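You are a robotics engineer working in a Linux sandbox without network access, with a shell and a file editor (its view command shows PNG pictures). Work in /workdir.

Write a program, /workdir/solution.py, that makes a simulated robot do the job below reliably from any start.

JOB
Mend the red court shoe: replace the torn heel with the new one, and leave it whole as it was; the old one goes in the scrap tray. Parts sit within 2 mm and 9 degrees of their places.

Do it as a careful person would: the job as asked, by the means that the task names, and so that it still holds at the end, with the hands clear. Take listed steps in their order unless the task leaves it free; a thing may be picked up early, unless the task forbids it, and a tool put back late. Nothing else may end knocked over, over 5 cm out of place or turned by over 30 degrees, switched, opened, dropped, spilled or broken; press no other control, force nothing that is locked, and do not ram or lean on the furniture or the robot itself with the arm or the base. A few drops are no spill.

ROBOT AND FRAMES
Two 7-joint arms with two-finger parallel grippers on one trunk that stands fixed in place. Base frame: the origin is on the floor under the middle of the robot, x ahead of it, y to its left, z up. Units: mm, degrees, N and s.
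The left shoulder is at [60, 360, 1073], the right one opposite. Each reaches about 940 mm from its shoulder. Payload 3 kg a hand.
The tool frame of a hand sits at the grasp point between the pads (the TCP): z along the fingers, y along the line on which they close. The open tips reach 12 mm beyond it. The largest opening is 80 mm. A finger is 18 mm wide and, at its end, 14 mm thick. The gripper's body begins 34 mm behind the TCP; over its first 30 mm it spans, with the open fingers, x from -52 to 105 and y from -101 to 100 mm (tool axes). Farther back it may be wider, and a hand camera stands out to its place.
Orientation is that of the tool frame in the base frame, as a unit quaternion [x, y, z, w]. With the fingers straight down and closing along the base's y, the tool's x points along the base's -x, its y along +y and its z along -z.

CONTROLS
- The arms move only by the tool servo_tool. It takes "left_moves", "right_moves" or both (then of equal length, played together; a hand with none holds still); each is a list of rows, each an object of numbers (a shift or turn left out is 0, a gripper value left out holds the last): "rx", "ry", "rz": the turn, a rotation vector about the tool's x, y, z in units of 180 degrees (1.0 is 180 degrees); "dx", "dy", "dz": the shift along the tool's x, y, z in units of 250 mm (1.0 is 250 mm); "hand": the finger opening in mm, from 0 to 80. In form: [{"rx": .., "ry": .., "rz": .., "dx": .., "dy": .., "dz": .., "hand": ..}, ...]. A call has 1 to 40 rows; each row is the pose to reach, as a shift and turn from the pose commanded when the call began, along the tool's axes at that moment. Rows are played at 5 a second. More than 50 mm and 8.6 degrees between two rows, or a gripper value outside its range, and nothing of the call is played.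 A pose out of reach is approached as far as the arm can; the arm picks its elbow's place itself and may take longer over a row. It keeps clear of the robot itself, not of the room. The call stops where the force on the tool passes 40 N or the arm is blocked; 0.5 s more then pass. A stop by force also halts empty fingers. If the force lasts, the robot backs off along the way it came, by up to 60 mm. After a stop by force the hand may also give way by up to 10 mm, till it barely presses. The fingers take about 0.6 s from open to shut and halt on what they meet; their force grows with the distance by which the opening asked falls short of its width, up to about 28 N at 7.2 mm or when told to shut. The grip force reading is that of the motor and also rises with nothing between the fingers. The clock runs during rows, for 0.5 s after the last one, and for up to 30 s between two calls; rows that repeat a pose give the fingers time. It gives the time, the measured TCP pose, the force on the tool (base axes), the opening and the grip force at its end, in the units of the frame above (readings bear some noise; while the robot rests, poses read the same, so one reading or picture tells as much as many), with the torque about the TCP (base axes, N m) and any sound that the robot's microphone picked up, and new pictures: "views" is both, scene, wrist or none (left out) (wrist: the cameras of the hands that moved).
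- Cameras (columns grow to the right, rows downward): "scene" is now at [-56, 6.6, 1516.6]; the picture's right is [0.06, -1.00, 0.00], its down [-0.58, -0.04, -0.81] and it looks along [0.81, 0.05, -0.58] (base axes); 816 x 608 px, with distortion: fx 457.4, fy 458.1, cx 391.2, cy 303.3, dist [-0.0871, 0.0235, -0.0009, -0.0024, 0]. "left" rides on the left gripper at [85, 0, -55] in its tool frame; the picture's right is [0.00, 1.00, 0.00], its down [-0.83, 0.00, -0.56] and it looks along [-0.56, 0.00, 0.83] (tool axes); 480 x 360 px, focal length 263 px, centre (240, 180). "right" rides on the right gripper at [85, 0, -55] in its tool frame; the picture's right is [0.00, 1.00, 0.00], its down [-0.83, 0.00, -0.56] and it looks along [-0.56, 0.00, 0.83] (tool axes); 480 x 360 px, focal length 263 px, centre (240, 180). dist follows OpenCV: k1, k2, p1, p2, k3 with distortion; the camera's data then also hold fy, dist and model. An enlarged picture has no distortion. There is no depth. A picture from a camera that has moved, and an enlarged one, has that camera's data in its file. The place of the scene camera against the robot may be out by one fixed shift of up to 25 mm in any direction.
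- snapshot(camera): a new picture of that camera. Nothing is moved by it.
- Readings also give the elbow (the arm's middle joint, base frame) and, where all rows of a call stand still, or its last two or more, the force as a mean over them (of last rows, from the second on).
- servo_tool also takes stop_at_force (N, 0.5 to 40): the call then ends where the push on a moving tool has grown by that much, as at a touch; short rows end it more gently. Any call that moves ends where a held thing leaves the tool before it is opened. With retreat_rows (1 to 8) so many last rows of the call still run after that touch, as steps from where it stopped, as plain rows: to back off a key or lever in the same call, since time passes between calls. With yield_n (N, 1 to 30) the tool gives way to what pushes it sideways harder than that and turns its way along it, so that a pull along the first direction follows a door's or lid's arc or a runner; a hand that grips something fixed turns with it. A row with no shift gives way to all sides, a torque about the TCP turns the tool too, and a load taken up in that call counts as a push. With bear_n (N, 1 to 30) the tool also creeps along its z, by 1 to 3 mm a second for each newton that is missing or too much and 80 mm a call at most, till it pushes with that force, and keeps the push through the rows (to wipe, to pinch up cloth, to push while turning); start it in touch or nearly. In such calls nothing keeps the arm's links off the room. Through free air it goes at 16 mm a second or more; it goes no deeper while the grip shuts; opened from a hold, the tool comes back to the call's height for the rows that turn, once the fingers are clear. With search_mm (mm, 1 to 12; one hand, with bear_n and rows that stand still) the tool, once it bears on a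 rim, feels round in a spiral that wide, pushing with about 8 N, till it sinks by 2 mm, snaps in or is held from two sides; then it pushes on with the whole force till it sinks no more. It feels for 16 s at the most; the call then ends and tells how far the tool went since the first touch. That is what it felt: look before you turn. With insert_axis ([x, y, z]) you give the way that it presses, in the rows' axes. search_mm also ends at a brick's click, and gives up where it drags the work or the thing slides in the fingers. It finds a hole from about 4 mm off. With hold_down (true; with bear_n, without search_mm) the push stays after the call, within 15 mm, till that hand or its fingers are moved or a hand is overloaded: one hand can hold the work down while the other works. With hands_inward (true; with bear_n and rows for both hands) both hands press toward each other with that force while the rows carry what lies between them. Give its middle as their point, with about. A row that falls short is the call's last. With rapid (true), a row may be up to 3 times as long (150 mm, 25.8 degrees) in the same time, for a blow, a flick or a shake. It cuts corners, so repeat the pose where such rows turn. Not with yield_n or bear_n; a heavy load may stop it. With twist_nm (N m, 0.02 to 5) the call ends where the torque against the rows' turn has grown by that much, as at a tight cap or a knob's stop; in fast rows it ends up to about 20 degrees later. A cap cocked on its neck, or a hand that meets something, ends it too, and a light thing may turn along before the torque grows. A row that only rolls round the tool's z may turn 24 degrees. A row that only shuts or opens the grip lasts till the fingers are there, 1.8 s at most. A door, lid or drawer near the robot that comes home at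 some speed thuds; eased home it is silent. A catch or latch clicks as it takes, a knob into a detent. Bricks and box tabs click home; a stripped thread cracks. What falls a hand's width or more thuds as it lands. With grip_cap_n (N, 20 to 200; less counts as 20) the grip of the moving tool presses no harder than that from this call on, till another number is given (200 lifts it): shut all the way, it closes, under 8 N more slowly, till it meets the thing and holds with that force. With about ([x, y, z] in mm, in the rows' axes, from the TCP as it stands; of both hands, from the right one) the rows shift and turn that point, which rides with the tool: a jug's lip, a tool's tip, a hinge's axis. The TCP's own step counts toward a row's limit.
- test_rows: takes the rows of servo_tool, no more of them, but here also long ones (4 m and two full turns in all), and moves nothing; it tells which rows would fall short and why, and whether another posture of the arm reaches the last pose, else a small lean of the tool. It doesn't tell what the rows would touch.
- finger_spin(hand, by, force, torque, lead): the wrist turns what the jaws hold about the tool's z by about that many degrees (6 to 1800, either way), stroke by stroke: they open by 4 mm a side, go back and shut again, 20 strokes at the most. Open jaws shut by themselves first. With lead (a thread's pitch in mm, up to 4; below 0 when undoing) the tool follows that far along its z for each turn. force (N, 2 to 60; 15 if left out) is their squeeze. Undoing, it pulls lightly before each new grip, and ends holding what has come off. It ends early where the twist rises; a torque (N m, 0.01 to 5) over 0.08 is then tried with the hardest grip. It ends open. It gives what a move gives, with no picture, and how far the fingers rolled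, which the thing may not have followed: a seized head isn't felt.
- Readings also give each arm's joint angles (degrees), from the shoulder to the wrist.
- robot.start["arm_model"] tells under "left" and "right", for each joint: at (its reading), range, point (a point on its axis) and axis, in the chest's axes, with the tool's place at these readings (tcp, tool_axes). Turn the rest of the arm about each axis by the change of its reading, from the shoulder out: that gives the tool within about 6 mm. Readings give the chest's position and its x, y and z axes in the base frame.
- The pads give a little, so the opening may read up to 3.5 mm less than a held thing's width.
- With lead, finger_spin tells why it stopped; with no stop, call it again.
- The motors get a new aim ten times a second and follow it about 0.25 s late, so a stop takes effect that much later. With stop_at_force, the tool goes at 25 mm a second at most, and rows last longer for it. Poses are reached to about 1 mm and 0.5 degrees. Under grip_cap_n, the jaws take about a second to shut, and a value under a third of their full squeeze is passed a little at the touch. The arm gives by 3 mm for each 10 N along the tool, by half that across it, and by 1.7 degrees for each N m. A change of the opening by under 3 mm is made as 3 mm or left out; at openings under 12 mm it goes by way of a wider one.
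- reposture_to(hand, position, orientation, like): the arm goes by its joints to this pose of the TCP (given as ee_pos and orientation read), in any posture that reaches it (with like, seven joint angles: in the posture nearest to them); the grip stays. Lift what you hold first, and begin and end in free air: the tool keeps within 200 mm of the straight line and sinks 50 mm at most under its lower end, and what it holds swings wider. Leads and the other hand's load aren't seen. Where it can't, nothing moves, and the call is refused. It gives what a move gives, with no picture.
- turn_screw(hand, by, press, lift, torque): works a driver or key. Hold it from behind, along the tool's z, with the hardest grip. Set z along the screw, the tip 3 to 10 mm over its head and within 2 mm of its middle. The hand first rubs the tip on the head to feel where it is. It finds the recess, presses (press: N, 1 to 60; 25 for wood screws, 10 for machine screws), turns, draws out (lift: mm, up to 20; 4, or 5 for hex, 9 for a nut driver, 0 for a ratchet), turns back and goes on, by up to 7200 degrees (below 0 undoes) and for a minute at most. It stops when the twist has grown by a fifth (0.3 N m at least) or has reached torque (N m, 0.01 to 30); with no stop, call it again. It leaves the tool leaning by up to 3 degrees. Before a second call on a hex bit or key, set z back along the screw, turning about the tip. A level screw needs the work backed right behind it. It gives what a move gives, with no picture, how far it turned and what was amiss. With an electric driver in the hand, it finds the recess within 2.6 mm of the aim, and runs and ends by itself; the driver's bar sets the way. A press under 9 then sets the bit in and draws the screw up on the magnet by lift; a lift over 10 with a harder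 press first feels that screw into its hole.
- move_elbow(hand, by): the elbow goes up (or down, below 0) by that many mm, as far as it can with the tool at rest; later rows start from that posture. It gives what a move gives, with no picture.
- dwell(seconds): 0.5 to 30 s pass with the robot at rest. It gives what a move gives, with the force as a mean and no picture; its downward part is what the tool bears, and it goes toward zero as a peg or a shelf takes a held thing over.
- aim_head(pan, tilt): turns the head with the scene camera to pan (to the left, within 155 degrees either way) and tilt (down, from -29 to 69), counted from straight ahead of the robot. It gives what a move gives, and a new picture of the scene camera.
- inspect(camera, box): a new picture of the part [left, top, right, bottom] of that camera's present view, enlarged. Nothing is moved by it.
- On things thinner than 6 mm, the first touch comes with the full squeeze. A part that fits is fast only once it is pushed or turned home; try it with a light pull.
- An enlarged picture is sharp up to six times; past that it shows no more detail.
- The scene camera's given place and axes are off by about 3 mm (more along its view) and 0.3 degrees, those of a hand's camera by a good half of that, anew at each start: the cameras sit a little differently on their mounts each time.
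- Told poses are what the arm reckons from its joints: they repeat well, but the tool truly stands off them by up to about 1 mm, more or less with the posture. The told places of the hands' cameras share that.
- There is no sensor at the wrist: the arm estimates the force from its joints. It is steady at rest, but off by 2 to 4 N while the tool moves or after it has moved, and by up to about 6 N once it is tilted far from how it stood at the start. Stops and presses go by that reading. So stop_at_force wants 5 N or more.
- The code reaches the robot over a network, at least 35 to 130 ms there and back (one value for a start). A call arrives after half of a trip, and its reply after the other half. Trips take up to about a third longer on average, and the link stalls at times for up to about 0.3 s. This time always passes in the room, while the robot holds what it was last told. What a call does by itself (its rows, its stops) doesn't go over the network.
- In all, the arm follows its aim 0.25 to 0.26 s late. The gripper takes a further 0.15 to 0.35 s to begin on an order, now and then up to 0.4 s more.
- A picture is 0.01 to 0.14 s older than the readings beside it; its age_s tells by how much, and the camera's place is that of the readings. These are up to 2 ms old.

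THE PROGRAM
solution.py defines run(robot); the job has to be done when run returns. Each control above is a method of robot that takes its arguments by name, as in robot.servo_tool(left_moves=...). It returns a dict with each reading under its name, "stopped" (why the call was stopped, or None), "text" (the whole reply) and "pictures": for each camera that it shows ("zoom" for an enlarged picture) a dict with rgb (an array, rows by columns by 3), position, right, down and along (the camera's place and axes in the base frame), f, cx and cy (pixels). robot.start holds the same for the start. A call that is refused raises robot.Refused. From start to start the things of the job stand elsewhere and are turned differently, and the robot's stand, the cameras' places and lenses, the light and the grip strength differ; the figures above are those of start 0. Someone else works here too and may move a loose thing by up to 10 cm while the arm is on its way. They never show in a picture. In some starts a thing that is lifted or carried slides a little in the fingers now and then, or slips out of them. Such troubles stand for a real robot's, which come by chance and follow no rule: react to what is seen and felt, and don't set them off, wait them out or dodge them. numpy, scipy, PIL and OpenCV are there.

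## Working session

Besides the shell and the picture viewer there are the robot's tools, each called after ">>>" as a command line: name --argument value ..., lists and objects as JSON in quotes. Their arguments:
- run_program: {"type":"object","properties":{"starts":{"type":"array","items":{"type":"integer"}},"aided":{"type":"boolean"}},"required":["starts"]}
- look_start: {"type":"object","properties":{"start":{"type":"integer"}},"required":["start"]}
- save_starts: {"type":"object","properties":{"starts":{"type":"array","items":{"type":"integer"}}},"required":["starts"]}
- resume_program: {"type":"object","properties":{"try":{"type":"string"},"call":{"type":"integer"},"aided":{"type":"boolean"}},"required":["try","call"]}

Start 0 reads:
time: 0.0
left_ee_pos: [563.3, 181.8, 1239.7]
left_orientation: [-0.001, 1.0, 0.0, 0.0]
left_contact_force: [0.0, 0.0, 0.0]
left_ft_torque: [0.0, 0.0, 0.0]
left_grip_width: 79.9
left_grasp_force: 0.0
left_joint angles: [14.3, -4.7, 5.0, 99.1, 0.4, 85.5, 19.3]
left_elbow: [112.9, 338.9, 1394.9]
right_ee_pos: [551.1, -359.5, 1254.1]
right_orientation: [0.0, 1.0, 0.0, 0.0]
right_contact_force: [0.0, 0.0, 0.0]
right_ft_torque: [0.0, 0.0, 0.0]
right_grip_width: 79.9
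right_grasp_force: 0.1
right_joint angles: [1.4, -12.0, -1.2, 105.1, -0.2, 86.9, 0.3]
right_elbow: [75.1, -360.8, 1399.1]
chest position: [0.1, 0.2, 1073.0]
chest axes: [[1.0, 0.0, 0.0], [0.0, 1.0, 0.0], [0.0, 0.0, 1.0]]
head pan, tilt: [3.5, 35.4]
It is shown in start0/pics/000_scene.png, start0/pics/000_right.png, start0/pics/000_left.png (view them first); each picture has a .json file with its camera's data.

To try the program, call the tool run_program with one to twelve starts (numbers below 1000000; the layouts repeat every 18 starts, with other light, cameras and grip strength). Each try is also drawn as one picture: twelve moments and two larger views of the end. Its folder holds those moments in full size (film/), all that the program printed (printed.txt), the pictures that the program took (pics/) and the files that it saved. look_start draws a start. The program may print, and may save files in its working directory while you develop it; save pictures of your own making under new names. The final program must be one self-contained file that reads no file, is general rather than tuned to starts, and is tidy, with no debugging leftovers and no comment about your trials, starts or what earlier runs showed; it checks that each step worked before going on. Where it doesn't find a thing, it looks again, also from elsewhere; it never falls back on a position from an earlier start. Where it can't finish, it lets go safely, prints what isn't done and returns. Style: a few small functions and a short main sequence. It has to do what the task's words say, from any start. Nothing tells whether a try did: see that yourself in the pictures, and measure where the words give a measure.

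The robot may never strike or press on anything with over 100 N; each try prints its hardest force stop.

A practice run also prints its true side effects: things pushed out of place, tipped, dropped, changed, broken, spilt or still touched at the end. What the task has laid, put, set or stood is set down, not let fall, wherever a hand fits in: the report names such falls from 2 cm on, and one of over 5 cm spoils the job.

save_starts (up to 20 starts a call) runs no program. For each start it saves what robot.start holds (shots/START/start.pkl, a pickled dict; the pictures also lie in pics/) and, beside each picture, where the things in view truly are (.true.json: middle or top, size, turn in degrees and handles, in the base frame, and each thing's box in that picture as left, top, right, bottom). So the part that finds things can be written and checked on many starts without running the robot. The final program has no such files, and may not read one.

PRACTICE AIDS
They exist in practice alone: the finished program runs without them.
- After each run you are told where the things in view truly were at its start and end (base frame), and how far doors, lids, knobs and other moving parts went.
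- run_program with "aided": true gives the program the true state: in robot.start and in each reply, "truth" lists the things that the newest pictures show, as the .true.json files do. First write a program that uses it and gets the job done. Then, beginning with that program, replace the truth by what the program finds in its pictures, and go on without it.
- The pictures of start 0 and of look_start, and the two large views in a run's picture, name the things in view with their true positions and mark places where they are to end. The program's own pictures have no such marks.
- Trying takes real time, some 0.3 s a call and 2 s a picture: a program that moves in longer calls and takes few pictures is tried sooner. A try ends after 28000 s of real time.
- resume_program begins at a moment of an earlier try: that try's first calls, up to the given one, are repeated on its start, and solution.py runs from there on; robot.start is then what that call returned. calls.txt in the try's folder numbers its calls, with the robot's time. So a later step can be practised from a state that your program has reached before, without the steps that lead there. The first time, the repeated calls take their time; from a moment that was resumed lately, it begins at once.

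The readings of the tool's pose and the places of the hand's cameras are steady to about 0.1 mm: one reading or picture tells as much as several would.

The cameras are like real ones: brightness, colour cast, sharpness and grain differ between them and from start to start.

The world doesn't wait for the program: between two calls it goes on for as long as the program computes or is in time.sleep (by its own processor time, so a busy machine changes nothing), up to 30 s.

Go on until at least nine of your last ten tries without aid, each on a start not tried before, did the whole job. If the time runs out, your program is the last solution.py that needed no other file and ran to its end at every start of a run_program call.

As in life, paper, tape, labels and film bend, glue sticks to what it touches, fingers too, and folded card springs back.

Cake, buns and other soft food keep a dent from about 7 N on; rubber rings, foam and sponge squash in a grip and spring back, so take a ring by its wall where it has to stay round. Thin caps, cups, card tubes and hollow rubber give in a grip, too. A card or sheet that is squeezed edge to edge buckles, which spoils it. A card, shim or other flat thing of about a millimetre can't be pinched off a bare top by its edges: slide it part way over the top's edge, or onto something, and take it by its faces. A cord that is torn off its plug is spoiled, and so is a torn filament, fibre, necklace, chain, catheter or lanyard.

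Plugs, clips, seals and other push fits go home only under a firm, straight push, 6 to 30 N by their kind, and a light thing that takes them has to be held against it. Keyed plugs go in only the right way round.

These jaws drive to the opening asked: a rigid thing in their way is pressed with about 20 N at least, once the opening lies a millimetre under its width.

```bash
cd /workdir; ls -laR . | head -50; cat start0/pics/*.json; nproc; free -g; python3 -c "import numpy, scipy, cv2, PIL; print(numpy.__version__, scipy.__version__, cv2.__version__, PIL.__version__)"; pip list 2>/dev/null
```

```text
.:
total 16
drwxr-xr-x  4 agent agent 4096 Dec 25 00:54 .
drwxr-xr-x 22 root  root  4096 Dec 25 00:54 ..
drwxr-xr-x  2 agent agent 4096 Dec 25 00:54 pics
drwxr-xr-x  3 agent agent 4096 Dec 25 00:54 start0

./pics:
total 8
drwxr-xr-x 2 agent agent 4096 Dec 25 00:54 .
drwxr-xr-x 4 agent agent 4096 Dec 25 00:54 ..

./start0:
total 12
drwxr-xr-x 3 agent agent 4096 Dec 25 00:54 .
drwxr-xr-x 4 agent agent 4096 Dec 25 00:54 ..
drwxr-xr-x 2 agent agent 4096 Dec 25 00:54 pics

./start0/pics:
total 1060
drwxr-xr-x 2 agent agent   4096 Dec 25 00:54 .
drwxr-xr-x 3 agent agent   4096 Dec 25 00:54 ..
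-rw-r--r-- 1 agent agent    192 Jan  1  1970 000_left.json
-rw-r--r-- 1 agent agent 266499 Jan  1  1970 000_left.png
-rw-r--r-- 1 agent agent    194 Jan  1  1970 000_right.json
-rw-r--r-- 1 agent agent 200461 Jan  1  1970 000_right.png
-rw-r--r-- 1 agent agent    273 Jan  1  1970 000_scene.json
-rw-r--r-- 1 agent agent 591629 Jan  1  1970 000_scene.png
{"position": [478.5, 181.4, 1294.0], "right": [-0.0012, 1.0, 0.0004], "down": [0.8277, 0.0009, 0.5612], "along": [0.5612, 0.001, -0.8277], "f": 263.3, "cx": 240.0, "cy": 180.0, "age_s": 0.037}{"position": [467.6, -359.7, 1308.9], "right": [0.0005, 1.0, -0.0002], "down": [0.8271, -0.0003, 0.562], "along": [0.562, -0.0004, -0.8271], "f": 263.3, "cx": 240.0, "cy": 180.0, "age_s": 0.047}{"position": [-56.0, 6.6, 1516.6], "right": [0.061, -0.9981, 0.0], "down": [-0.5789, -0.0354, -0.8147], "along": [0.8131, 0.0497, -0.5799], "f": 457.4, "cx": 391.2, "cy": 303.3, "fy": 458.1, "dist": [-0.0871, 0.0235, -0.0009, -0.0024, 0], "model": "radial", "age_s": 0.034}2
               total        used        free      shared  buff/cache   available
Mem:               3           0           3           0           0           3
Swap:              0           0           0
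2.3.5 1.16.1 4.12.0 12.3.0
```

View /workdir/start0/pics/000_scene.png

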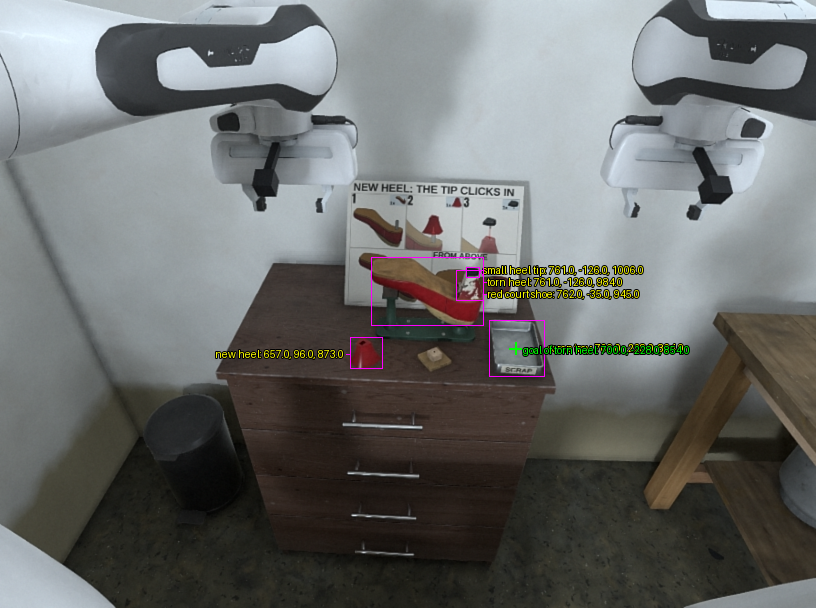

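View /workdir/start0/pics/000_right.png

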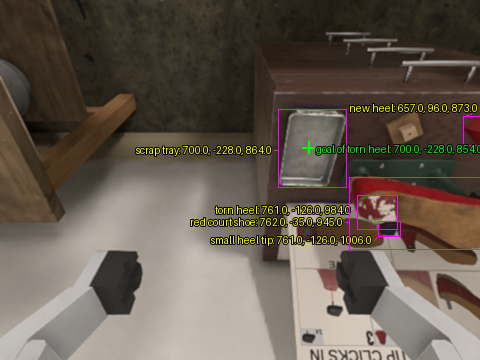

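View /workdir/start0/pics/000_left.png

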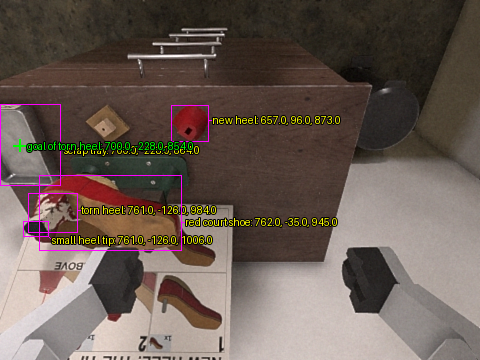

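>>> save_starts --starts '[0,1,2,3,4,5,6,7,8,9,10,11,12,13,14,15,16,17]'

```text
shots/0: start.pkl, pics/000_scene.true.json, pics/000_right.true.json, pics/000_left.true.json
shots/1: start.pkl, pics/000_scene.true.json, pics/000_right.true.json, pics/000_left.true.json
shots/2: start.pkl, pics/000_scene.true.json, pics/000_right.true.json, pics/000_left.true.json
shots/3: start.pkl, pics/000_scene.true.json, pics/000_right.true.json, pics/000_left.true.json
shots/4: start.pkl, pics/000_scene.true.json, pics/000_right.true.json, pics/000_left.true.json
shots/5: start.pkl, pics/000_scene.true.json, pics/000_right.true.json, pics/000_left.true.json
shots/6: start.pkl, pics/000_scene.true.json, pics/000_right.true.json, pics/000_left.true.json
shots/7: start.pkl, pics/000_scene.true.json, pics/000_right.true.json, pics/000_left.true.json
shots/8: start.pkl, pics/000_scene.true.json, pics/000_right.true.json, pics/000_left.true.json
shots/9: start.pkl, pics/000_scene.true.json, pics/000_right.true.json, pics/000_left.true.json
shots/10: start.pkl, pics/000_scene.true.json, pics/000_right.true.json, pics/000_left.true.json
shots/11: start.pkl, pics/000_scene.true.json, pics/000_right.true.json, pics/000_left.true.json
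shots/12: start.pkl, pics/000_scene.true.json, pics/000_right.true.json, pics/000_left.true.json
shots/13: start.pkl, pics/000_scene.true.json, pics/000_right.true.json, pics/000_left.true.json
shots/14: start.pkl, pics/000_scene.true.json, pics/000_right.true.json, pics/000_left.true.json
shots/15: start.pkl, pics/000_scene.true.json, pics/000_right.true.json, pics/000_left.true.json
shots/16: start.pkl, pics/000_scene.true.json, pics/000_right.true.json, pics/000_left.true.json
shots/17: start.pkl, pics/000_scene.true.json, pics/000_right.true.json, pics/000_left.true.json
```

```bash
cd /workdir; ls shots/0 shots/0/pics; cat shots/0/pics/000_scene.true.json; echo; python3 -c "
import pickle
s=pickle.load(open('shots/0/start.pkl','rb'))
def show(d,ind=0):
    for k,v in d.items():
        if isinstance(v,dict):
            print(' '*ind+k+':'); show(v,ind+2)
        elif hasattr(v,'shape') and v.size>20: print(' '*ind+k,v.shape,v.dtype)
        else: print(' '*ind+k,repr(v))
show(s)
"
```

```text
shots/0:
pics
start.pkl

shots/0/pics:
000_left.json
000_left.png
000_left.true.json
000_right.json
000_right.png
000_right.true.json
000_scene.json
000_scene.png
000_scene.true.json
{"time_s": 0.0, "things": [{"name": "new heel", "centre": [657.0, 96.0, 873.0], "size": [56.0, 56.0, 46.0], "yaw": -39.0, "tilt": 0, "foot_top_z": [850.0, 896.0], "box": [350, 337, 382, 368]}, {"name": "small heel tip", "centre": [761.0, -126.0, 1006.0], "size": [26.0, 26.0, 20.0], "yaw": 90.0, "tilt": 0, "foot_top_z": [996.0, 1016.0], "box": [466, 267, 479, 277]}, {"name": "torn heel", "centre": [761.0, -126.0, 984.0], "size": [56.0, 56.0, 46.0], "yaw": 90.0, "tilt": 0, "foot_top_z": [961.0, 1008.0], "box": [456, 270, 483, 300]}, {"name": "scrap tray", "top": [700.0, -228.0, 854.0], "size": [88.0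, 138.0], "yaw": -93.0}, {"name": "red court shoe", "centre": [762.0, -35.0, 945.0], "size": [237.0, 84.0, 142.0], "yaw": 90.0, "tilt": 0, "foot_top_z": [874.0, 1016.0], "box": [371, 257, 483, 325]}, {"name": "scrap tray", "centre": [700.0, -228.0, 864.0], "size": [100.0, 150.0, 28.0], "yaw": -93.0, "tilt": 0, "foot_top_z": [850.0, 878.0], "box": [489, 320, 544, 376]}]}
stopped None
text 'time: 0.0\nleft_ee_pos: [563.3, 181.8, 1239.7]\nleft_orientation: [-0.001, 1.0, 0.0, 0.0]\nleft_contact_force: [0.0, 0.0, 0.0]\nleft_ft_torque: [0.0, 0.0, 0.0]\nleft_grip_width: 79.9\nleft_grasp_force: 0.0\nleft_joint angles: [14.3, -4.7, 5.0, 99.1, 0.4, 85.5, 19.3]\nleft_elbow: [112.9, 338.9, 1394.9]\nright_ee_pos: [551.1, -359.5, 1254.1]\nright_orientation: [0.0, 1.0, 0.0, 0.0]\nright_contact_force: [0.0, 0.0, 0.0]\nright_ft_torque: [0.0, 0.0, 0.0]\nright_grip_width: 79.9\nright_grasp_force: 0.1\nright_joint angles: [1.4, -12.0, -1.2, 105.1, -0.2, 86.9, 0.3]\nright_elbow: [75.1, -360.8, 1399.1]\nchest position: [0.1, 0.2, 1073.0]\nchest axes: [[1.0, 0.0, 0.0], [0.0, 1.0, 0.0], [0.0, 0.0, 1.0]]\nhead pan, tilt: [3.5, 35.4]'
time 0.0
left_ee_pos [563.3, 181.8, 1239.7]
left_orientation [-0.001, 1.0, 0.0, 0.0]
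left_contact_force [0.0, 0.0, 0.0]
left_ft_torque [0.0, 0.0, 0.0]
left_grip_width 79.9
left_grasp_force 0.0
left_joint angles [14.3, -4.7, 5.0, 99.1, 0.4, 85.5, 19.3]
left_elbow [112.9, 338.9, 1394.9]
right_ee_pos [551.1, -359.5, 1254.1]
right_orientation [0.0, 1.0, 0.0, 0.0]
right_contact_force [0.0, 0.0, 0.0]
right_ft_torque [0.0, 0.0, 0.0]
right_grip_width 79.9
right_grasp_force 0.1
right_joint angles [1.4, -12.0, -1.2, 105.1, -0.2, 86.9, 0.3]
right_elbow [75.1, -360.8, 1399.1]
chest position [0.1, 0.2, 1073.0]
chest axes [[1.0, 0.0, 0.0], [0.0, 1.0, 0.0], [0.0, 0.0, 1.0]]
head pan, tilt [3.5, 35.4]
pictures:
  scene:
    position array([ -56. ,    6.6, 1516.6])
    right array([ 0.061 , -0.9981,  0.    ])
    down array([-0.5789, -0.0354, -0.8147])
    along array([ 0.8131,  0.0497, -0.5799])
    f 457.4
    cx 391.2
    cy 303.3
    fy 458.1
    dist array([-0.0871,  0.0235, -0.0009, -0.0024,  0.    ])
    model 'radial'
    age_s 0.034
    rgb (608, 816, 3) uint8
  right:
    position array([ 467.6, -359.7, 1308.9])
    right array([ 5.e-04,  1.e+00, -2.e-04])
    down array([ 8.271e-01, -3.000e-04,  5.620e-01])
    along array([ 5.620e-01, -4.000e-04, -8.271e-01])
    f 263.3
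    cx 240.0
    cy 180.0
    age_s 0.047
    rgb (360, 480, 3) uint8
  left:
    position array([ 478.5,  181.4, 1294. ])
    right array([-1.2e-03,  1.0e+00,  4.0e-04])
    down array([0.8277, 0.0009, 0.5612])
    along array([ 0.5612,  0.001 , -0.8277])
    f 263.3
    cx 240.0
    cy 180.0
    age_s 0.037
    rgb (360, 480, 3) uint8
arm_model:
  left:
    at [14.29, -4.65, 4.96, 99.13, 0.37, 85.53, 19.26]
    range [[-164.0, 164.0], [-99.0, 99.0], [-164.0, 164.0], [6.0, 174.0], [-164.0, 164.0], [-33.0, 179.0], [-209.0, 119.0]]
    point [[60.0, 360.0, 0.0], [60.0, 360.0, 0.0], [35.2, 366.3, 315.0], [112.8, 339.2, 321.6], [480.2, 210.6, 373.8], [480.2, 210.6, 373.8], [563.3, 181.7, 266.7]]
    axis [[0.0, 0.0, -1.0], [0.2469, 0.969, 0.0], [0.0786, -0.02, -0.9967], [0.3294, 0.9442, 0.007], [-0.9415, 0.3279, 0.0784], [0.3289, 0.9444, 0.0005], [0.0003, -0.0007, 1.0]]
    slides [False, False, False, False, False, False, False]
    tcp [563.3, 181.8, 166.7]
    tool_axes [[-1.0, -0.0009, 0.0003], [-0.0009, 1.0, 0.0007], [-0.0003, 0.0007, -1.0]]
  right:
    at [1.41, -11.99, -1.19, 105.05, -0.24, 86.92, 0.3]
    range [[-164.0, 164.0], [-99.0, 99.0], [-164.0, 164.0], [6.0, 174.0], [-164.0, 164.0], [-33.0, 179.0], [-209.0, 119.0]]
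    point [[60.0, -360.0, 0.0], [60.0, -360.0, 0.0], [-5.6, -361.6, 309.1], [75.1, -361.3, 326.2], [462.9, -359.9, 388.1], [462.9, -359.9, 388.1], [551.0, -359.5, 281.1]]
    axis [[0.0, 0.0, 1.0], [-0.0245, 0.9997, 0.0], [-0.2076, -0.0051, 0.9782], [-0.0043, 1.0, 0.0043], [0.9986, 0.0045, -0.0535], [-0.0045, 1.0, 0.0001], [0.0002, 0.0001, -1.0]]
    slides [False, False, False, False, False, False, False]
    tcp [551.0, -359.5, 181.1]
    tool_axes [[-1.0, 0.0008, -0.0002], [0.0008, 1.0, 0.0001], [0.0002, 0.0001, -1.0]]
```

```bash
cd /workdir; python3 -c "
import json,pickle
for i in range(18):
    t=json.load(open(f'shots/{i}/pics/000_scene.true.json'))
    s=pickle.load(open(f'shots/{i}/start.pkl','rb'))
    print(i, s['left_ee_pos'], s['right_ee_pos'], s.get('chest position'), s.get('head pan, tilt'))
    for o in (t if isinstance(t,list) else t.get('things',t)):
        print('   ',o)
"
python3 -c "
from PIL import Image
import pickle
ims=[Image.fromarray(pickle.load(open(f'/workdir/shots/{i}/start.pkl','rb'))['pictures']['scene']['rgb']) for i in range(18)]
for k in range(3):
    W=Image.new('RGB',(816*3,608*2))
    for j in range(6): W.paste(ims[k*6+j],((j%3)*816,(j//3)*608))
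    W.save(f'/workdir/pics/m{k}.png')
"
```

```text
0 [563.3, 181.8, 1239.7] [551.1, -359.5, 1254.1] [0.1, 0.2, 1073.0] [3.5, 35.4]
    {'name': 'new heel', 'centre': [657.0, 96.0, 873.0], 'size': [56.0, 56.0, 46.0], 'yaw': -39.0, 'tilt': 0, 'foot_top_z': [850.0, 896.0], 'box': [350, 337, 382, 368]}
    {'name': 'small heel tip', 'centre': [761.0, -126.0, 1006.0], 'size': [26.0, 26.0, 20.0], 'yaw': 90.0, 'tilt': 0, 'foot_top_z': [996.0, 1016.0], 'box': [466, 267, 479, 277]}
    {'name': 'torn heel', 'centre': [761.0, -126.0, 984.0], 'size': [56.0, 56.0, 46.0], 'yaw': 90.0, 'tilt': 0, 'foot_top_z': [961.0, 1008.0], 'box': [456, 270, 483, 300]}
    {'name': 'scrap tray', 'top': [700.0, -228.0, 854.0], 'size': [88.0, 138.0], 'yaw': -93.0}
    {'name': 'red court shoe', 'centre': [762.0, -35.0, 945.0], 'size': [237.0, 84.0, 142.0], 'yaw': 90.0, 'tilt': 0, 'foot_top_z': [874.0, 1016.0], 'box': [371, 257, 483, 325]}
    {'name': 'scrap tray', 'centre': [700.0, -228.0, 864.0], 'size': [100.0, 150.0, 28.0], 'yaw': -93.0, 'tilt': 0, 'foot_top_z': [850.0, 878.0], 'box': [489, 320, 544, 376]}
1 [513.0, 179.9, 1299.2] [515.8, -239.6, 1222.9] [-0.0, -0.2, 1073.0] [-0.9, 36.7]
    {'name': 'new heel', 'centre': [719.0, 233.0, 873.0], 'size': [56.0, 56.0, 46.0], 'yaw': -90.0, 'tilt': 0, 'foot_top_z': [850.0, 896.0], 'box': [279, 311, 305, 337]}
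    {'name': 'small heel tip', 'centre': [761.0, -27.0, 1006.0], 'size': [26.0, 26.0, 20.0], 'yaw': 90.0, 'tilt': 0, 'foot_top_z': [996.0, 1016.0], 'box': [396, 256, 408, 265]}
    {'name': 'torn heel', 'centre': [761.0, -26.0, 984.0], 'size': [56.0, 56.0, 46.0], 'yaw': 90.0, 'tilt': 0, 'foot_top_z': [961.0, 1008.0], 'box': [389, 263, 414, 287]}
    {'name': 'scrap tray', 'top': [731.0, -136.0, 854.0], 'size': [88.0, 138.0], 'yaw': -87.0}
    {'name': 'scrap tray', 'centre': [731.0, -136.0, 864.0], 'size': [100.0, 150.0, 28.0], 'yaw': -87.0, 'tilt': 0, 'foot_top_z': [850.0, 878.0], 'box': [422, 297, 475, 346]}
    {'name': 'red court shoe', 'centre': [762.0, 65.0, 945.0], 'size': [237.0, 84.0, 142.0], 'yaw': 90.0, 'tilt': 0, 'foot_top_z': [874.0, 1016.0], 'box': [306, 249, 414, 312]}
2 [610.7, 202.7, 1249.4] [564.7, -274.0, 1211.4] [-0.3, -0.2, 1072.9] [-2.4, 38.8]
    {'name': 'new heel', 'centre': [614.0, 83.0, 873.0], 'size': [56.0, 56.0, 46.0], 'yaw': 123.0, 'tilt': 0, 'foot_top_z': [850.0, 896.0], 'box': [326, 323, 352, 350]}
    {'name': 'small heel tip', 'centre': [711.0, -76.0, 1006.0], 'size': [26.0, 26.0, 20.0], 'yaw': 90.0, 'tilt': 0, 'foot_top_z': [996.0, 1016.0], 'box': [395, 260, 406, 268]}
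    {'name': 'torn heel', 'centre': [711.0, -76.0, 984.0], 'size': [56.0, 56.0, 46.0], 'yaw': 90.0, 'tilt': 0, 'foot_top_z': [961.0, 1008.0], 'box': [388, 267, 410, 288]}
    {'name': 'scrap tray', 'top': [665.0, -190.0, 854.0], 'size': [88.0, 138.0], 'yaw': -91.0}
    {'name': 'red court shoe', 'centre': [712.0, 15.0, 945.0], 'size': [237.0, 84.0, 142.0], 'yaw': 90.0, 'tilt': 0, 'foot_top_z': [874.0, 1016.0], 'box': [316, 256, 410, 308]}
    {'name': 'scrap tray', 'centre': [665.0, -190.0, 864.0], 'size': [100.0, 150.0, 28.0], 'yaw': -91.0, 'tilt': 0, 'foot_top_z': [850.0, 878.0], 'box': [421, 298, 466, 342]}
    {'name': 'drilled block', 'centre': [620.0, -58.0, 862.0], 'size': [52.0, 52.0, 24.0], 'yaw': -76.0, 'tilt': 0, 'foot_top_z': [850.0, 874.0], 'box': [382, 325, 407, 345]}
    {'name': 'leaflet', 'centre': [880.0, 48.0, 983.0], 'size': [420.0, 193.0, 265.0], 'yaw': -88.0, 'tilt': 0, 'foot_top_z': [850.0, 1115.0], 'box': [276, 190, 428, 301]}
3 [444.1, 195.7, 1295.6] [560.9, -196.8, 1197.2] [-0.1, 0.0, 1072.8] [12.2, 42.3]
    {'name': 'new heel', 'centre': [606.0, 148.0, 873.0], 'size': [56.0, 56.0, 46.0], 'yaw': -50.0, 'tilt': 0, 'foot_top_z': [850.0, 896.0], 'box': [384, 290, 412, 318]}
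    {'name': 'small heel tip', 'centre': [711.0, -27.0, 1006.0], 'size': [26.0, 26.0, 20.0], 'yaw': 90.0, 'tilt': 0, 'foot_top_z': [996.0, 1016.0], 'box': [479, 229, 491, 239]}
    {'name': 'torn heel', 'centre': [711.0, -26.0, 984.0], 'size': [56.0, 56.0, 46.0], 'yaw': 90.0, 'tilt': 0, 'foot_top_z': [961.0, 1008.0], 'box': [469, 234, 494, 260]}
    {'name': 'scrap tray', 'top': [679.0, -135.0, 854.0], 'size': [88.0, 138.0], 'yaw': -89.0}
    {'name': 'scrap tray', 'centre': [679.0, -135.0, 864.0], 'size': [100.0, 150.0, 28.0], 'yaw': -89.0, 'tilt': 0, 'foot_top_z': [850.0, 878.0], 'box': [499, 275, 547, 331]}
    {'name': 'red court shoe', 'centre': [712.0, 65.0, 945.0], 'size': [237.0, 84.0, 142.0], 'yaw': 90.0, 'tilt': 0, 'foot_top_z': [874.0, 1016.0], 'box': [388, 214, 494, 285]}
    {'name': 'drilled block', 'centre': [607.0, 59.0, 862.0], 'size': [52.0, 52.0, 24.0], 'yaw': -66.0, 'tilt': 0, 'foot_top_z': [850.0, 874.0], 'box': [421, 303, 450, 324]}
4 [508.3, 161.1, 1231.9] [521.0, -364.9, 1209.5] [-0.0, 0.2, 1073.0] [-7.3, 38.8]
    {'name': 'new heel', 'centre': [676.0, 137.0, 873.0], 'size': [56.0, 56.0, 46.0], 'yaw': -27.0, 'tilt': 0, 'foot_top_z': [850.0, 896.0], 'box': [287, 314, 313, 340]}
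    {'name': 'small heel tip', 'centre': [711.0, -176.0, 1006.0], 'size': [26.0, 26.0, 20.0], 'yaw': 90.0, 'tilt': 0, 'foot_top_z': [996.0, 1016.0], 'box': [414, 257, 426, 266]}
    {'name': 'torn heel', 'centre': [711.0, -176.0, 984.0], 'size': [56.0, 56.0, 46.0], 'yaw': 90.0, 'tilt': 0, 'foot_top_z': [961.0, 1008.0], 'box': [407, 262, 431, 286]}
    {'name': 'scrap tray', 'top': [702.0, -279.0, 854.0], 'size': [88.0, 138.0], 'yaw': -86.0}
    {'name': 'scrap tray', 'centre': [702.0, -279.0, 864.0], 'size': [100.0, 150.0, 28.0], 'yaw': -86.0, 'tilt': 0, 'foot_top_z': [850.0, 878.0], 'box': [431, 285, 484, 331]}
    {'name': 'red court shoe', 'centre': [712.0, -85.0, 945.0], 'size': [237.0, 84.0, 142.0], 'yaw': 90.0, 'tilt': 0, 'foot_top_z': [874.0, 1016.0], 'box': [332, 255, 431, 308]}
    {'name': 'drilled block', 'centre': [606.0, -144.0, 862.0], 'size': [52.0, 52.0, 24.0], 'yaw': -67.0, 'tilt': 0, 'foot_top_z': [850.0, 874.0], 'box': [399, 329, 427, 351]}
5 [517.5, 162.4, 1228.9] [582.6, -315.5, 1273.6] [0.1, -0.0, 1072.9] [-7.4, 37.4]
    {'name': 'new heel', 'centre': [729.0, 179.0, 873.0], 'size': [56.0, 56.0, 46.0], 'yaw': -50.0, 'tilt': 0, 'foot_top_z': [850.0, 896.0], 'box': [255, 307, 283, 334]}
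    {'name': 'small heel tip', 'centre': [711.0, -177.0, 1006.0], 'size': [26.0, 26.0, 20.0], 'yaw': 90.0, 'tilt': 0, 'foot_top_z': [996.0, 1016.0], 'box': [407, 259, 420, 268]}
    {'name': 'torn heel', 'centre': [711.0, -176.0, 984.0], 'size': [56.0, 56.0, 46.0], 'yaw': 90.0, 'tilt': 0, 'foot_top_z': [961.0, 1008.0], 'box': [399, 263, 425, 290]}
    {'name': 'scrap tray', 'top': [643.0, -291.0, 854.0], 'size': [88.0, 138.0], 'yaw': -95.0}
    {'name': 'red court shoe', 'centre': [712.0, -85.0, 945.0], 'size': [237.0, 84.0, 142.0], 'yaw': 90.0, 'tilt': 0, 'foot_top_z': [874.0, 1016.0], 'box': [319, 257, 425, 313]}
    {'name': 'scrap tray', 'centre': [643.0, -291.0, 864.0], 'size': [100.0, 150.0, 28.0], 'yaw': -95.0, 'tilt': 0, 'foot_top_z': [850.0, 878.0], 'box': [439, 304, 492, 355]}
    {'name': 'drilled block', 'centre': [598.0, -150.0, 862.0], 'size': [52.0, 52.0, 24.0], 'yaw': -73.0, 'tilt': 0, 'foot_top_z': [850.0, 874.0], 'box': [393, 339, 424, 363]}
6 [504.4, 238.1, 1272.1] [486.2, -239.0, 1223.0] [-0.1, 0.0, 1072.8] [-0.7, 36.6]
    {'name': 'new heel', 'centre': [725.0, 230.0, 873.0], 'size': [56.0, 56.0, 46.0], 'yaw': 80.0, 'tilt': 0, 'foot_top_z': [850.0, 896.0], 'box': [275, 311, 302, 336]}
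    {'name': 'small heel tip', 'centre': [761.0, -77.0, 1006.0], 'size': [26.0, 26.0, 20.0], 'yaw': 90.0, 'tilt': 0, 'foot_top_z': [996.0, 1016.0], 'box': [410, 261, 421, 269]}
    {'name': 'torn heel', 'centre': [761.0, -76.0, 984.0], 'size': [56.0, 56.0, 46.0], 'yaw': 90.0, 'tilt': 0, 'foot_top_z': [961.0, 1008.0], 'box': [403, 264, 427, 290]}
    {'name': 'scrap tray', 'top': [713.0, -185.0, 854.0], 'size': [88.0, 138.0], 'yaw': -81.0}
    {'name': 'scrap tray', 'centre': [713.0, -185.0, 864.0], 'size': [100.0, 150.0, 28.0], 'yaw': -81.0, 'tilt': 0, 'foot_top_z': [850.0, 878.0], 'box': [432, 303, 489, 354]}
7 [577.8, 271.0, 1259.2] [559.1, -254.8, 1213.3] [0.3, 0.1, 1072.9] [-0.8, 39.0]
    {'name': 'new heel', 'centre': [639.0, 225.0, 873.0], 'size': [56.0, 56.0, 46.0], 'yaw': 131.0, 'tilt': 0, 'foot_top_z': [850.0, 896.0], 'box': [279, 319, 307, 349]}
    {'name': 'small heel tip', 'centre': [711.0, -77.0, 1006.0], 'size': [26.0, 26.0, 20.0], 'yaw': 90.0, 'tilt': 0, 'foot_top_z': [996.0, 1016.0], 'box': [416, 258, 427, 268]}
    {'name': 'torn heel', 'centre': [711.0, -76.0, 984.0], 'size': [56.0, 56.0, 46.0], 'yaw': 90.0, 'tilt': 0, 'foot_top_z': [961.0, 1008.0], 'box': [408, 261, 432, 288]}
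    {'name': 'scrap tray', 'top': [674.0, -186.0, 854.0], 'size': [88.0, 138.0], 'yaw': -97.0}
    {'name': 'scrap tray', 'centre': [674.0, -186.0, 864.0], 'size': [100.0, 150.0, 28.0], 'yaw': -97.0, 'tilt': 0, 'foot_top_z': [850.0, 878.0], 'box': [443, 298, 487, 347]}
    {'name': 'red court shoe', 'centre': [712.0, 15.0, 945.0], 'size': [237.0, 84.0, 142.0], 'yaw': 90.0, 'tilt': 0, 'foot_top_z': [874.0, 1016.0], 'box': [328, 252, 432, 311]}
8 [548.5, 230.9, 1233.2] [469.3, -243.3, 1191.6] [-0.0, -0.1, 1072.9] [-4.5, 39.9]
    {'name': 'new heel', 'centre': [608.0, 148.0, 873.0], 'size': [56.0, 56.0, 46.0], 'yaw': 38.0, 'tilt': 0, 'foot_top_z': [850.0, 896.0], 'box': [279, 324, 310, 355]}
    {'name': 'small heel tip', 'centre': [711.0, -77.0, 1006.0], 'size': [26.0, 26.0, 20.0], 'yaw': 90.0, 'tilt': 0, 'foot_top_z': [996.0, 1016.0], 'box': [388, 247, 401, 257]}
    {'name': 'torn heel', 'centre': [711.0, -76.0, 984.0], 'size': [56.0, 56.0, 46.0], 'yaw': 90.0, 'tilt': 0, 'foot_top_z': [961.0, 1008.0], 'box': [382, 251, 408, 279]}
    {'name': 'scrap tray', 'top': [655.0, -185.0, 854.0], 'size': [88.0, 138.0], 'yaw': -95.0}
    {'name': 'scrap tray', 'centre': [655.0, -185.0, 864.0], 'size': [100.0, 150.0, 28.0], 'yaw': -95.0, 'tilt': 0, 'foot_top_z': [850.0, 878.0], 'box': [420, 293, 470, 345]}
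    {'name': 'red court shoe', 'centre': [712.0, 15.0, 945.0], 'size': [237.0, 84.0, 142.0], 'yaw': 90.0, 'tilt': 0, 'foot_top_z': [874.0, 1016.0], 'box': [296, 243, 408, 303]}
    {'name': 'drilled block', 'centre': [617.0, 19.0, 862.0], 'size': [52.0, 52.0, 24.0], 'yaw': -116.0, 'tilt': 0, 'foot_top_z': [850.0, 874.0], 'box': [340, 326, 371, 350]}
9 [499.6, 292.6, 1208.7] [631.7, -240.0, 1259.3] [0.1, -0.0, 1073.0] [7.2, 39.5]
    {'name': 'new heel', 'centre': [683.0, 289.0, 873.0], 'size': [56.0, 56.0, 46.0], 'yaw': 65.0, 'tilt': 0, 'foot_top_z': [850.0, 896.0], 'box': [311, 289, 337, 313]}
    {'name': 'small heel tip', 'centre': [711.0, -27.0, 1006.0], 'size': [26.0, 26.0, 20.0], 'yaw': 90.0, 'tilt': 0, 'foot_top_z': [996.0, 1016.0], 'box': [447, 253, 459, 261]}
    {'name': 'torn heel', 'centre': [711.0, -26.0, 984.0], 'size': [56.0, 56.0, 46.0], 'yaw': 90.0, 'tilt': 0, 'foot_top_z': [961.0, 1008.0], 'box': [439, 256, 462, 281]}
    {'name': 'scrap tray', 'top': [637.0, -130.0, 854.0], 'size': [88.0, 138.0], 'yaw': -91.0}
    {'name': 'red court shoe', 'centre': [712.0, 65.0, 945.0], 'size': [237.0, 84.0, 142.0], 'yaw': 90.0, 'tilt': 0, 'foot_top_z': [874.0, 1016.0], 'box': [363, 242, 462, 304]}
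    {'name': 'drilled block', 'centre': [602.0, 101.0, 862.0], 'size': [52.0, 52.0, 24.0], 'yaw': -69.0, 'tilt': 0, 'foot_top_z': [850.0, 874.0], 'box': [380, 324, 406, 343]}
    {'name': 'scrap tray', 'centre': [637.0, -130.0, 864.0], 'size': [100.0, 150.0, 28.0], 'yaw': -91.0, 'tilt': 0, 'foot_top_z': [850.0, 878.0], 'box': [468, 303, 514, 356]}
10 [542.5, 238.8, 1202.8] [600.2, -231.2, 1221.3] [-0.2, 0.1, 1073.0] [-0.6, 36.5]
    {'name': 'new heel', 'centre': [693.0, 215.0, 873.0], 'size': [56.0, 56.0, 46.0], 'yaw': 75.0, 'tilt': 0, 'foot_top_z': [850.0, 896.0], 'box': [276, 317, 308, 348]}
    {'name': 'small heel tip', 'centre': [761.0, -77.0, 1006.0], 'size': [26.0, 26.0, 20.0], 'yaw': 90.0, 'tilt': 0, 'foot_top_z': [996.0, 1016.0], 'box': [427, 250, 441, 260]}
    {'name': 'torn heel', 'centre': [761.0, -76.0, 984.0], 'size': [56.0, 56.0, 46.0], 'yaw': 90.0, 'tilt': 0, 'foot_top_z': [961.0, 1008.0], 'box': [419, 255, 446, 284]}
    {'name': 'scrap tray', 'top': [724.0, -190.0, 854.0], 'size': [88.0, 138.0], 'yaw': -94.0}
    {'name': 'scrap tray', 'centre': [724.0, -190.0, 864.0], 'size': [100.0, 150.0, 28.0], 'yaw': -94.0, 'tilt': 0, 'foot_top_z': [850.0, 878.0], 'box': [460, 297, 513, 352]}
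    {'name': 'red court shoe', 'centre': [762.0, 15.0, 945.0], 'size': [237.0, 84.0, 142.0], 'yaw': 90.0, 'tilt': 0, 'foot_top_z': [874.0, 1016.0], 'box': [328, 243, 446, 312]}
    {'name': 'drilled block', 'centre': [654.0, -59.0, 862.0], 'size': [52.0, 52.0, 24.0], 'yaw': -75.0, 'tilt': 0, 'foot_top_z': [850.0, 874.0], 'box': [409, 338, 442, 362]}
11 [522.5, 187.0, 1230.0] [514.4, -199.6, 1220.4] [0.0, -0.1, 1072.8] [-3.0, 36.3]
    {'name': 'new heel', 'centre': [719.0, 189.0, 873.0], 'size': [56.0, 56.0, 46.0], 'yaw': 87.0, 'tilt': 0, 'foot_top_z': [850.0, 896.0], 'box': [280, 318, 304, 343]}
    {'name': 'small heel tip', 'centre': [761.0, -77.0, 1006.0], 'size': [26.0, 26.0, 20.0], 'yaw': 90.0, 'tilt': 0, 'foot_top_z': [996.0, 1016.0], 'box': [390, 264, 402, 273]}
    {'name': 'torn heel', 'centre': [761.0, -76.0, 984.0], 'size': [56.0, 56.0, 46.0], 'yaw': 90.0, 'tilt': 0, 'foot_top_z': [961.0, 1008.0], 'box': [385, 267, 408, 293]}
    {'name': 'scrap tray', 'top': [722.0, -192.0, 854.0], 'size': [88.0, 138.0], 'yaw': -96.0}
    {'name': 'red court shoe', 'centre': [762.0, 15.0, 945.0], 'size': [237.0, 84.0, 142.0], 'yaw': 90.0, 'tilt': 0, 'foot_top_z': [874.0, 1016.0], 'box': [307, 260, 408, 315]}
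    {'name': 'scrap tray', 'centre': [722.0, -192.0, 864.0], 'size': [100.0, 150.0, 28.0], 'yaw': -96.0, 'tilt': 0, 'foot_top_z': [850.0, 878.0], 'box': [422, 302, 465, 348]}
    {'name': 'drilled block', 'centre': [667.0, 3.0, 862.0], 'size': [52.0, 52.0, 24.0], 'yaw': -89.0, 'tilt': 0, 'foot_top_z': [850.0, 874.0], 'box': [355, 336, 377, 355]}
12 [656.5, 188.7, 1192.8] [481.5, -214.5, 1225.8] [-0.0, -0.1, 1073.0] [-5.1, 37.0]
    {'name': 'new heel', 'centre': [710.0, 162.0, 873.0], 'size': [56.0, 56.0, 46.0], 'yaw': 54.0, 'tilt': 0, 'foot_top_z': [850.0, 896.0], 'box': [275, 312, 305, 341]}
    {'name': 'small heel tip', 'centre': [761.0, -127.0, 1006.0], 'size': [26.0, 26.0, 20.0], 'yaw': 90.0, 'tilt': 0, 'foot_top_z': [996.0, 1016.0], 'box': [410, 249, 423, 258]}
    {'name': 'torn heel', 'centre': [761.0, -126.0, 984.0], 'size': [56.0, 56.0, 46.0], 'yaw': 90.0, 'tilt': 0, 'foot_top_z': [961.0, 1008.0], 'box': [403, 253, 429, 281]}
    {'name': 'scrap tray', 'top': [736.0, -233.0, 854.0], 'size': [88.0, 138.0], 'yaw': -94.0}
    {'name': 'red court shoe', 'centre': [762.0, -35.0, 945.0], 'size': [237.0, 84.0, 142.0], 'yaw': 90.0, 'tilt': 0, 'foot_top_z': [874.0, 1016.0], 'box': [320, 246, 429, 306]}
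    {'name': 'drilled block', 'centre': [649.0, -98.0, 862.0], 'size': [52.0, 52.0, 24.0], 'yaw': -83.0, 'tilt': 0, 'foot_top_z': [850.0, 874.0], 'box': [395, 332, 423, 353]}
    {'name': 'leaflet', 'centre': [931.0, -50.0, 983.0], 'size': [420.0, 193.0, 265.0], 'yaw': -89.0, 'tilt': 0, 'foot_top_z': [850.0, 1115.0], 'box': [289, 170, 463, 301]}
    {'name': 'scrap tray', 'centre': [736.0, -233.0, 864.0], 'size': [100.0, 150.0, 28.0], 'yaw': -94.0, 'tilt': 0, 'foot_top_z': [850.0, 878.0], 'box': [437, 289, 488, 336]}
13 [662.2, 214.7, 1192.5] [558.0, -234.6, 1202.6] [0.1, 0.1, 1073.2] [-1.9, 38.9]
    {'name': 'new heel', 'centre': [627.0, 203.0, 873.0], 'size': [56.0, 56.0, 46.0], 'yaw': 150.0, 'tilt': 0, 'foot_top_z': [850.0, 896.0], 'box': [284, 317, 310, 344]}
    {'name': 'small heel tip', 'centre': [711.0, -77.0, 1006.0], 'size': [26.0, 26.0, 20.0], 'yaw': 90.0, 'tilt': 0, 'foot_top_z': [996.0, 1016.0], 'box': [399, 258, 410, 267]}
    {'name': 'torn heel', 'centre': [711.0, -76.0, 984.0], 'size': [56.0, 56.0, 46.0], 'yaw': 90.0, 'tilt': 0, 'foot_top_z': [961.0, 1008.0], 'box': [393, 264, 415, 285]}
    {'name': 'scrap tray', 'top': [675.0, -190.0, 854.0], 'size': [88.0, 138.0], 'yaw': -87.0}
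    {'name': 'red court shoe', 'centre': [712.0, 15.0, 945.0], 'size': [237.0, 84.0, 142.0], 'yaw': 90.0, 'tilt': 0, 'foot_top_z': [874.0, 1016.0], 'box': [320, 253, 415, 306]}
    {'name': 'scrap tray', 'centre': [675.0, -190.0, 864.0], 'size': [100.0, 150.0, 28.0], 'yaw': -87.0, 'tilt': 0, 'foot_top_z': [850.0, 878.0], 'box': [424, 293, 471, 338]}
    {'name': 'drilled block', 'centre': [614.0, 39.0, 862.0], 'size': [52.0, 52.0, 24.0], 'yaw': -104.0, 'tilt': 0, 'foot_top_z': [850.0, 874.0], 'box': [348, 326, 374, 345]}
    {'name': 'leaflet', 'centre': [871.0, -4.0, 983.0], 'size': [420.0, 193.0, 265.0], 'yaw': -89.0, 'tilt': 0, 'foot_top_z': [850.0, 1115.0], 'box': [299, 190, 449, 301]}
14 [485.2, 206.8, 1247.6] [584.6, -275.7, 1219.2] [0.2, 0.1, 1073.0] [-1.7, 37.9]
    {'name': 'new heel', 'centre': [678.0, 219.0, 873.0], 'size': [56.0, 56.0, 46.0], 'yaw': -96.0, 'tilt': 0, 'foot_top_z': [850.0, 896.0], 'box': [293, 314, 315, 337]}
    {'name': 'small heel tip', 'centre': [711.0, -76.0, 1006.0], 'size': [26.0, 26.0, 20.0], 'yaw': 90.0, 'tilt': 0, 'foot_top_z': [996.0, 1016.0], 'box': [406, 267, 416, 275]}
    {'name': 'torn heel', 'centre': [711.0, -76.0, 984.0], 'size': [56.0, 56.0, 46.0], 'yaw': 90.0, 'tilt': 0, 'foot_top_z': [961.0, 1008.0], 'box': [399, 270, 421, 294]}
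    {'name': 'scrap tray', 'top': [670.0, -181.0, 854.0], 'size': [88.0, 138.0], 'yaw': -87.0}
    {'name': 'scrap tray', 'centre': [670.0, -181.0, 864.0], 'size': [100.0, 150.0, 28.0], 'yaw': -87.0, 'tilt': 0, 'foot_top_z': [850.0, 878.0], 'box': [427, 302, 473, 347]}
    {'name': 'red court shoe', 'centre': [712.0, 15.0, 945.0], 'size': [237.0, 84.0, 142.0], 'yaw': 90.0, 'tilt': 0, 'foot_top_z': [874.0, 1016.0], 'box': [327, 262, 421, 314]}
15 [612.4, 277.7, 1202.4] [473.6, -212.7, 1194.9] [-0.1, -0.0, 1073.0] [2.5, 36.9]
    {'name': 'new heel', 'centre': [738.0, 201.0, 873.0], 'size': [56.0, 56.0, 46.0], 'yaw': -55.0, 'tilt': 0, 'foot_top_z': [850.0, 896.0], 'box': [322, 303, 344, 326]}
    {'name': 'small heel tip', 'centre': [761.0, -77.0, 1006.0], 'size': [26.0, 26.0, 20.0], 'yaw': 90.0, 'tilt': 0, 'foot_top_z': [996.0, 1016.0], 'box': [426, 266, 437, 273]}
    {'name': 'torn heel', 'centre': [761.0, -76.0, 984.0], 'size': [56.0, 56.0, 46.0], 'yaw': 90.0, 'tilt': 0, 'foot_top_z': [961.0, 1008.0], 'box': [420, 269, 441, 291]}
    {'name': 'scrap tray', 'top': [703.0, -177.0, 854.0], 'size': [88.0, 138.0], 'yaw': -94.0}
    {'name': 'red court shoe', 'centre': [762.0, 15.0, 945.0], 'size': [237.0, 84.0, 142.0], 'yaw': 90.0, 'tilt': 0, 'foot_top_z': [874.0, 1016.0], 'box': [351, 258, 441, 312]}
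    {'name': 'scrap tray', 'centre': [703.0, -177.0, 864.0], 'size': [100.0, 150.0, 28.0], 'yaw': -94.0, 'tilt': 0, 'foot_top_z': [850.0, 878.0], 'box': [446, 306, 487, 350]}
    {'name': 'drilled block', 'centre': [644.0, -53.0, 862.0], 'size': [52.0, 52.0, 24.0], 'yaw': -90.0, 'tilt': 0, 'foot_top_z': [850.0, 874.0], 'box': [410, 334, 431, 352]}
16 [537.0, 261.6, 1295.8] [479.1, -203.3, 1271.4] [-0.1, -0.0, 1073.0] [2.1, 29.5]
    {'name': 'new heel', 'centre': [671.0, 118.0, 873.0], 'size': [56.0, 56.0, 46.0], 'yaw': 171.0, 'tilt': 0, 'foot_top_z': [850.0, 896.0], 'box': [324, 394, 354, 427]}
    {'name': 'small heel tip', 'centre': [761.0, -27.0, 1006.0], 'size': [26.0, 26.0, 20.0], 'yaw': 90.0, 'tilt': 0, 'foot_top_z': [996.0, 1016.0], 'box': [406, 322, 419, 332]}
    {'name': 'torn heel', 'centre': [761.0, -26.0, 984.0], 'size': [56.0, 56.0, 46.0], 'yaw': 90.0, 'tilt': 0, 'foot_top_z': [961.0, 1008.0], 'box': [399, 329, 425, 355]}
    {'name': 'scrap tray', 'top': [715.0, -127.0, 854.0], 'size': [88.0, 138.0], 'yaw': -91.0}
17 [566.8, 139.8, 1286.5] [577.2, -327.9, 1246.6] [0.0, -0.0, 1072.9] [-4.6, 36.4]
    {'name': 'new heel', 'centre': [767.0, 153.0, 873.0], 'size': [56.0, 56.0, 46.0], 'yaw': -15.0, 'tilt': 0, 'foot_top_z': [850.0, 896.0], 'box': [298, 307, 320, 331]}
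    {'name': 'small heel tip', 'centre': [761.0, -127.0, 1006.0], 'size': [26.0, 26.0, 20.0], 'yaw': 90.0, 'tilt': 0, 'foot_top_z': [996.0, 1016.0], 'box': [405, 267, 416, 275]}
    {'name': 'torn heel', 'centre': [761.0, -126.0, 984.0], 'size': [56.0, 56.0, 46.0], 'yaw': 90.0, 'tilt': 0, 'foot_top_z': [961.0, 1008.0], 'box': [399, 272, 421, 294]}
    {'name': 'scrap tray', 'top': [710.0, -236.0, 854.0], 'size': [88.0, 138.0], 'yaw': -84.0}
    {'name': 'red court shoe', 'centre': [762.0, -35.0, 945.0], 'size': [237.0, 84.0, 142.0], 'yaw': 90.0, 'tilt': 0, 'foot_top_z': [874.0, 1016.0], 'box': [326, 263, 421, 315]}
    {'name': 'scrap tray', 'centre': [710.0, -236.0, 864.0], 'size': [100.0, 150.0, 28.0], 'yaw': -84.0, 'tilt': 0, 'foot_top_z': [850.0, 878.0], 'box': [427, 304, 478, 350]}
```

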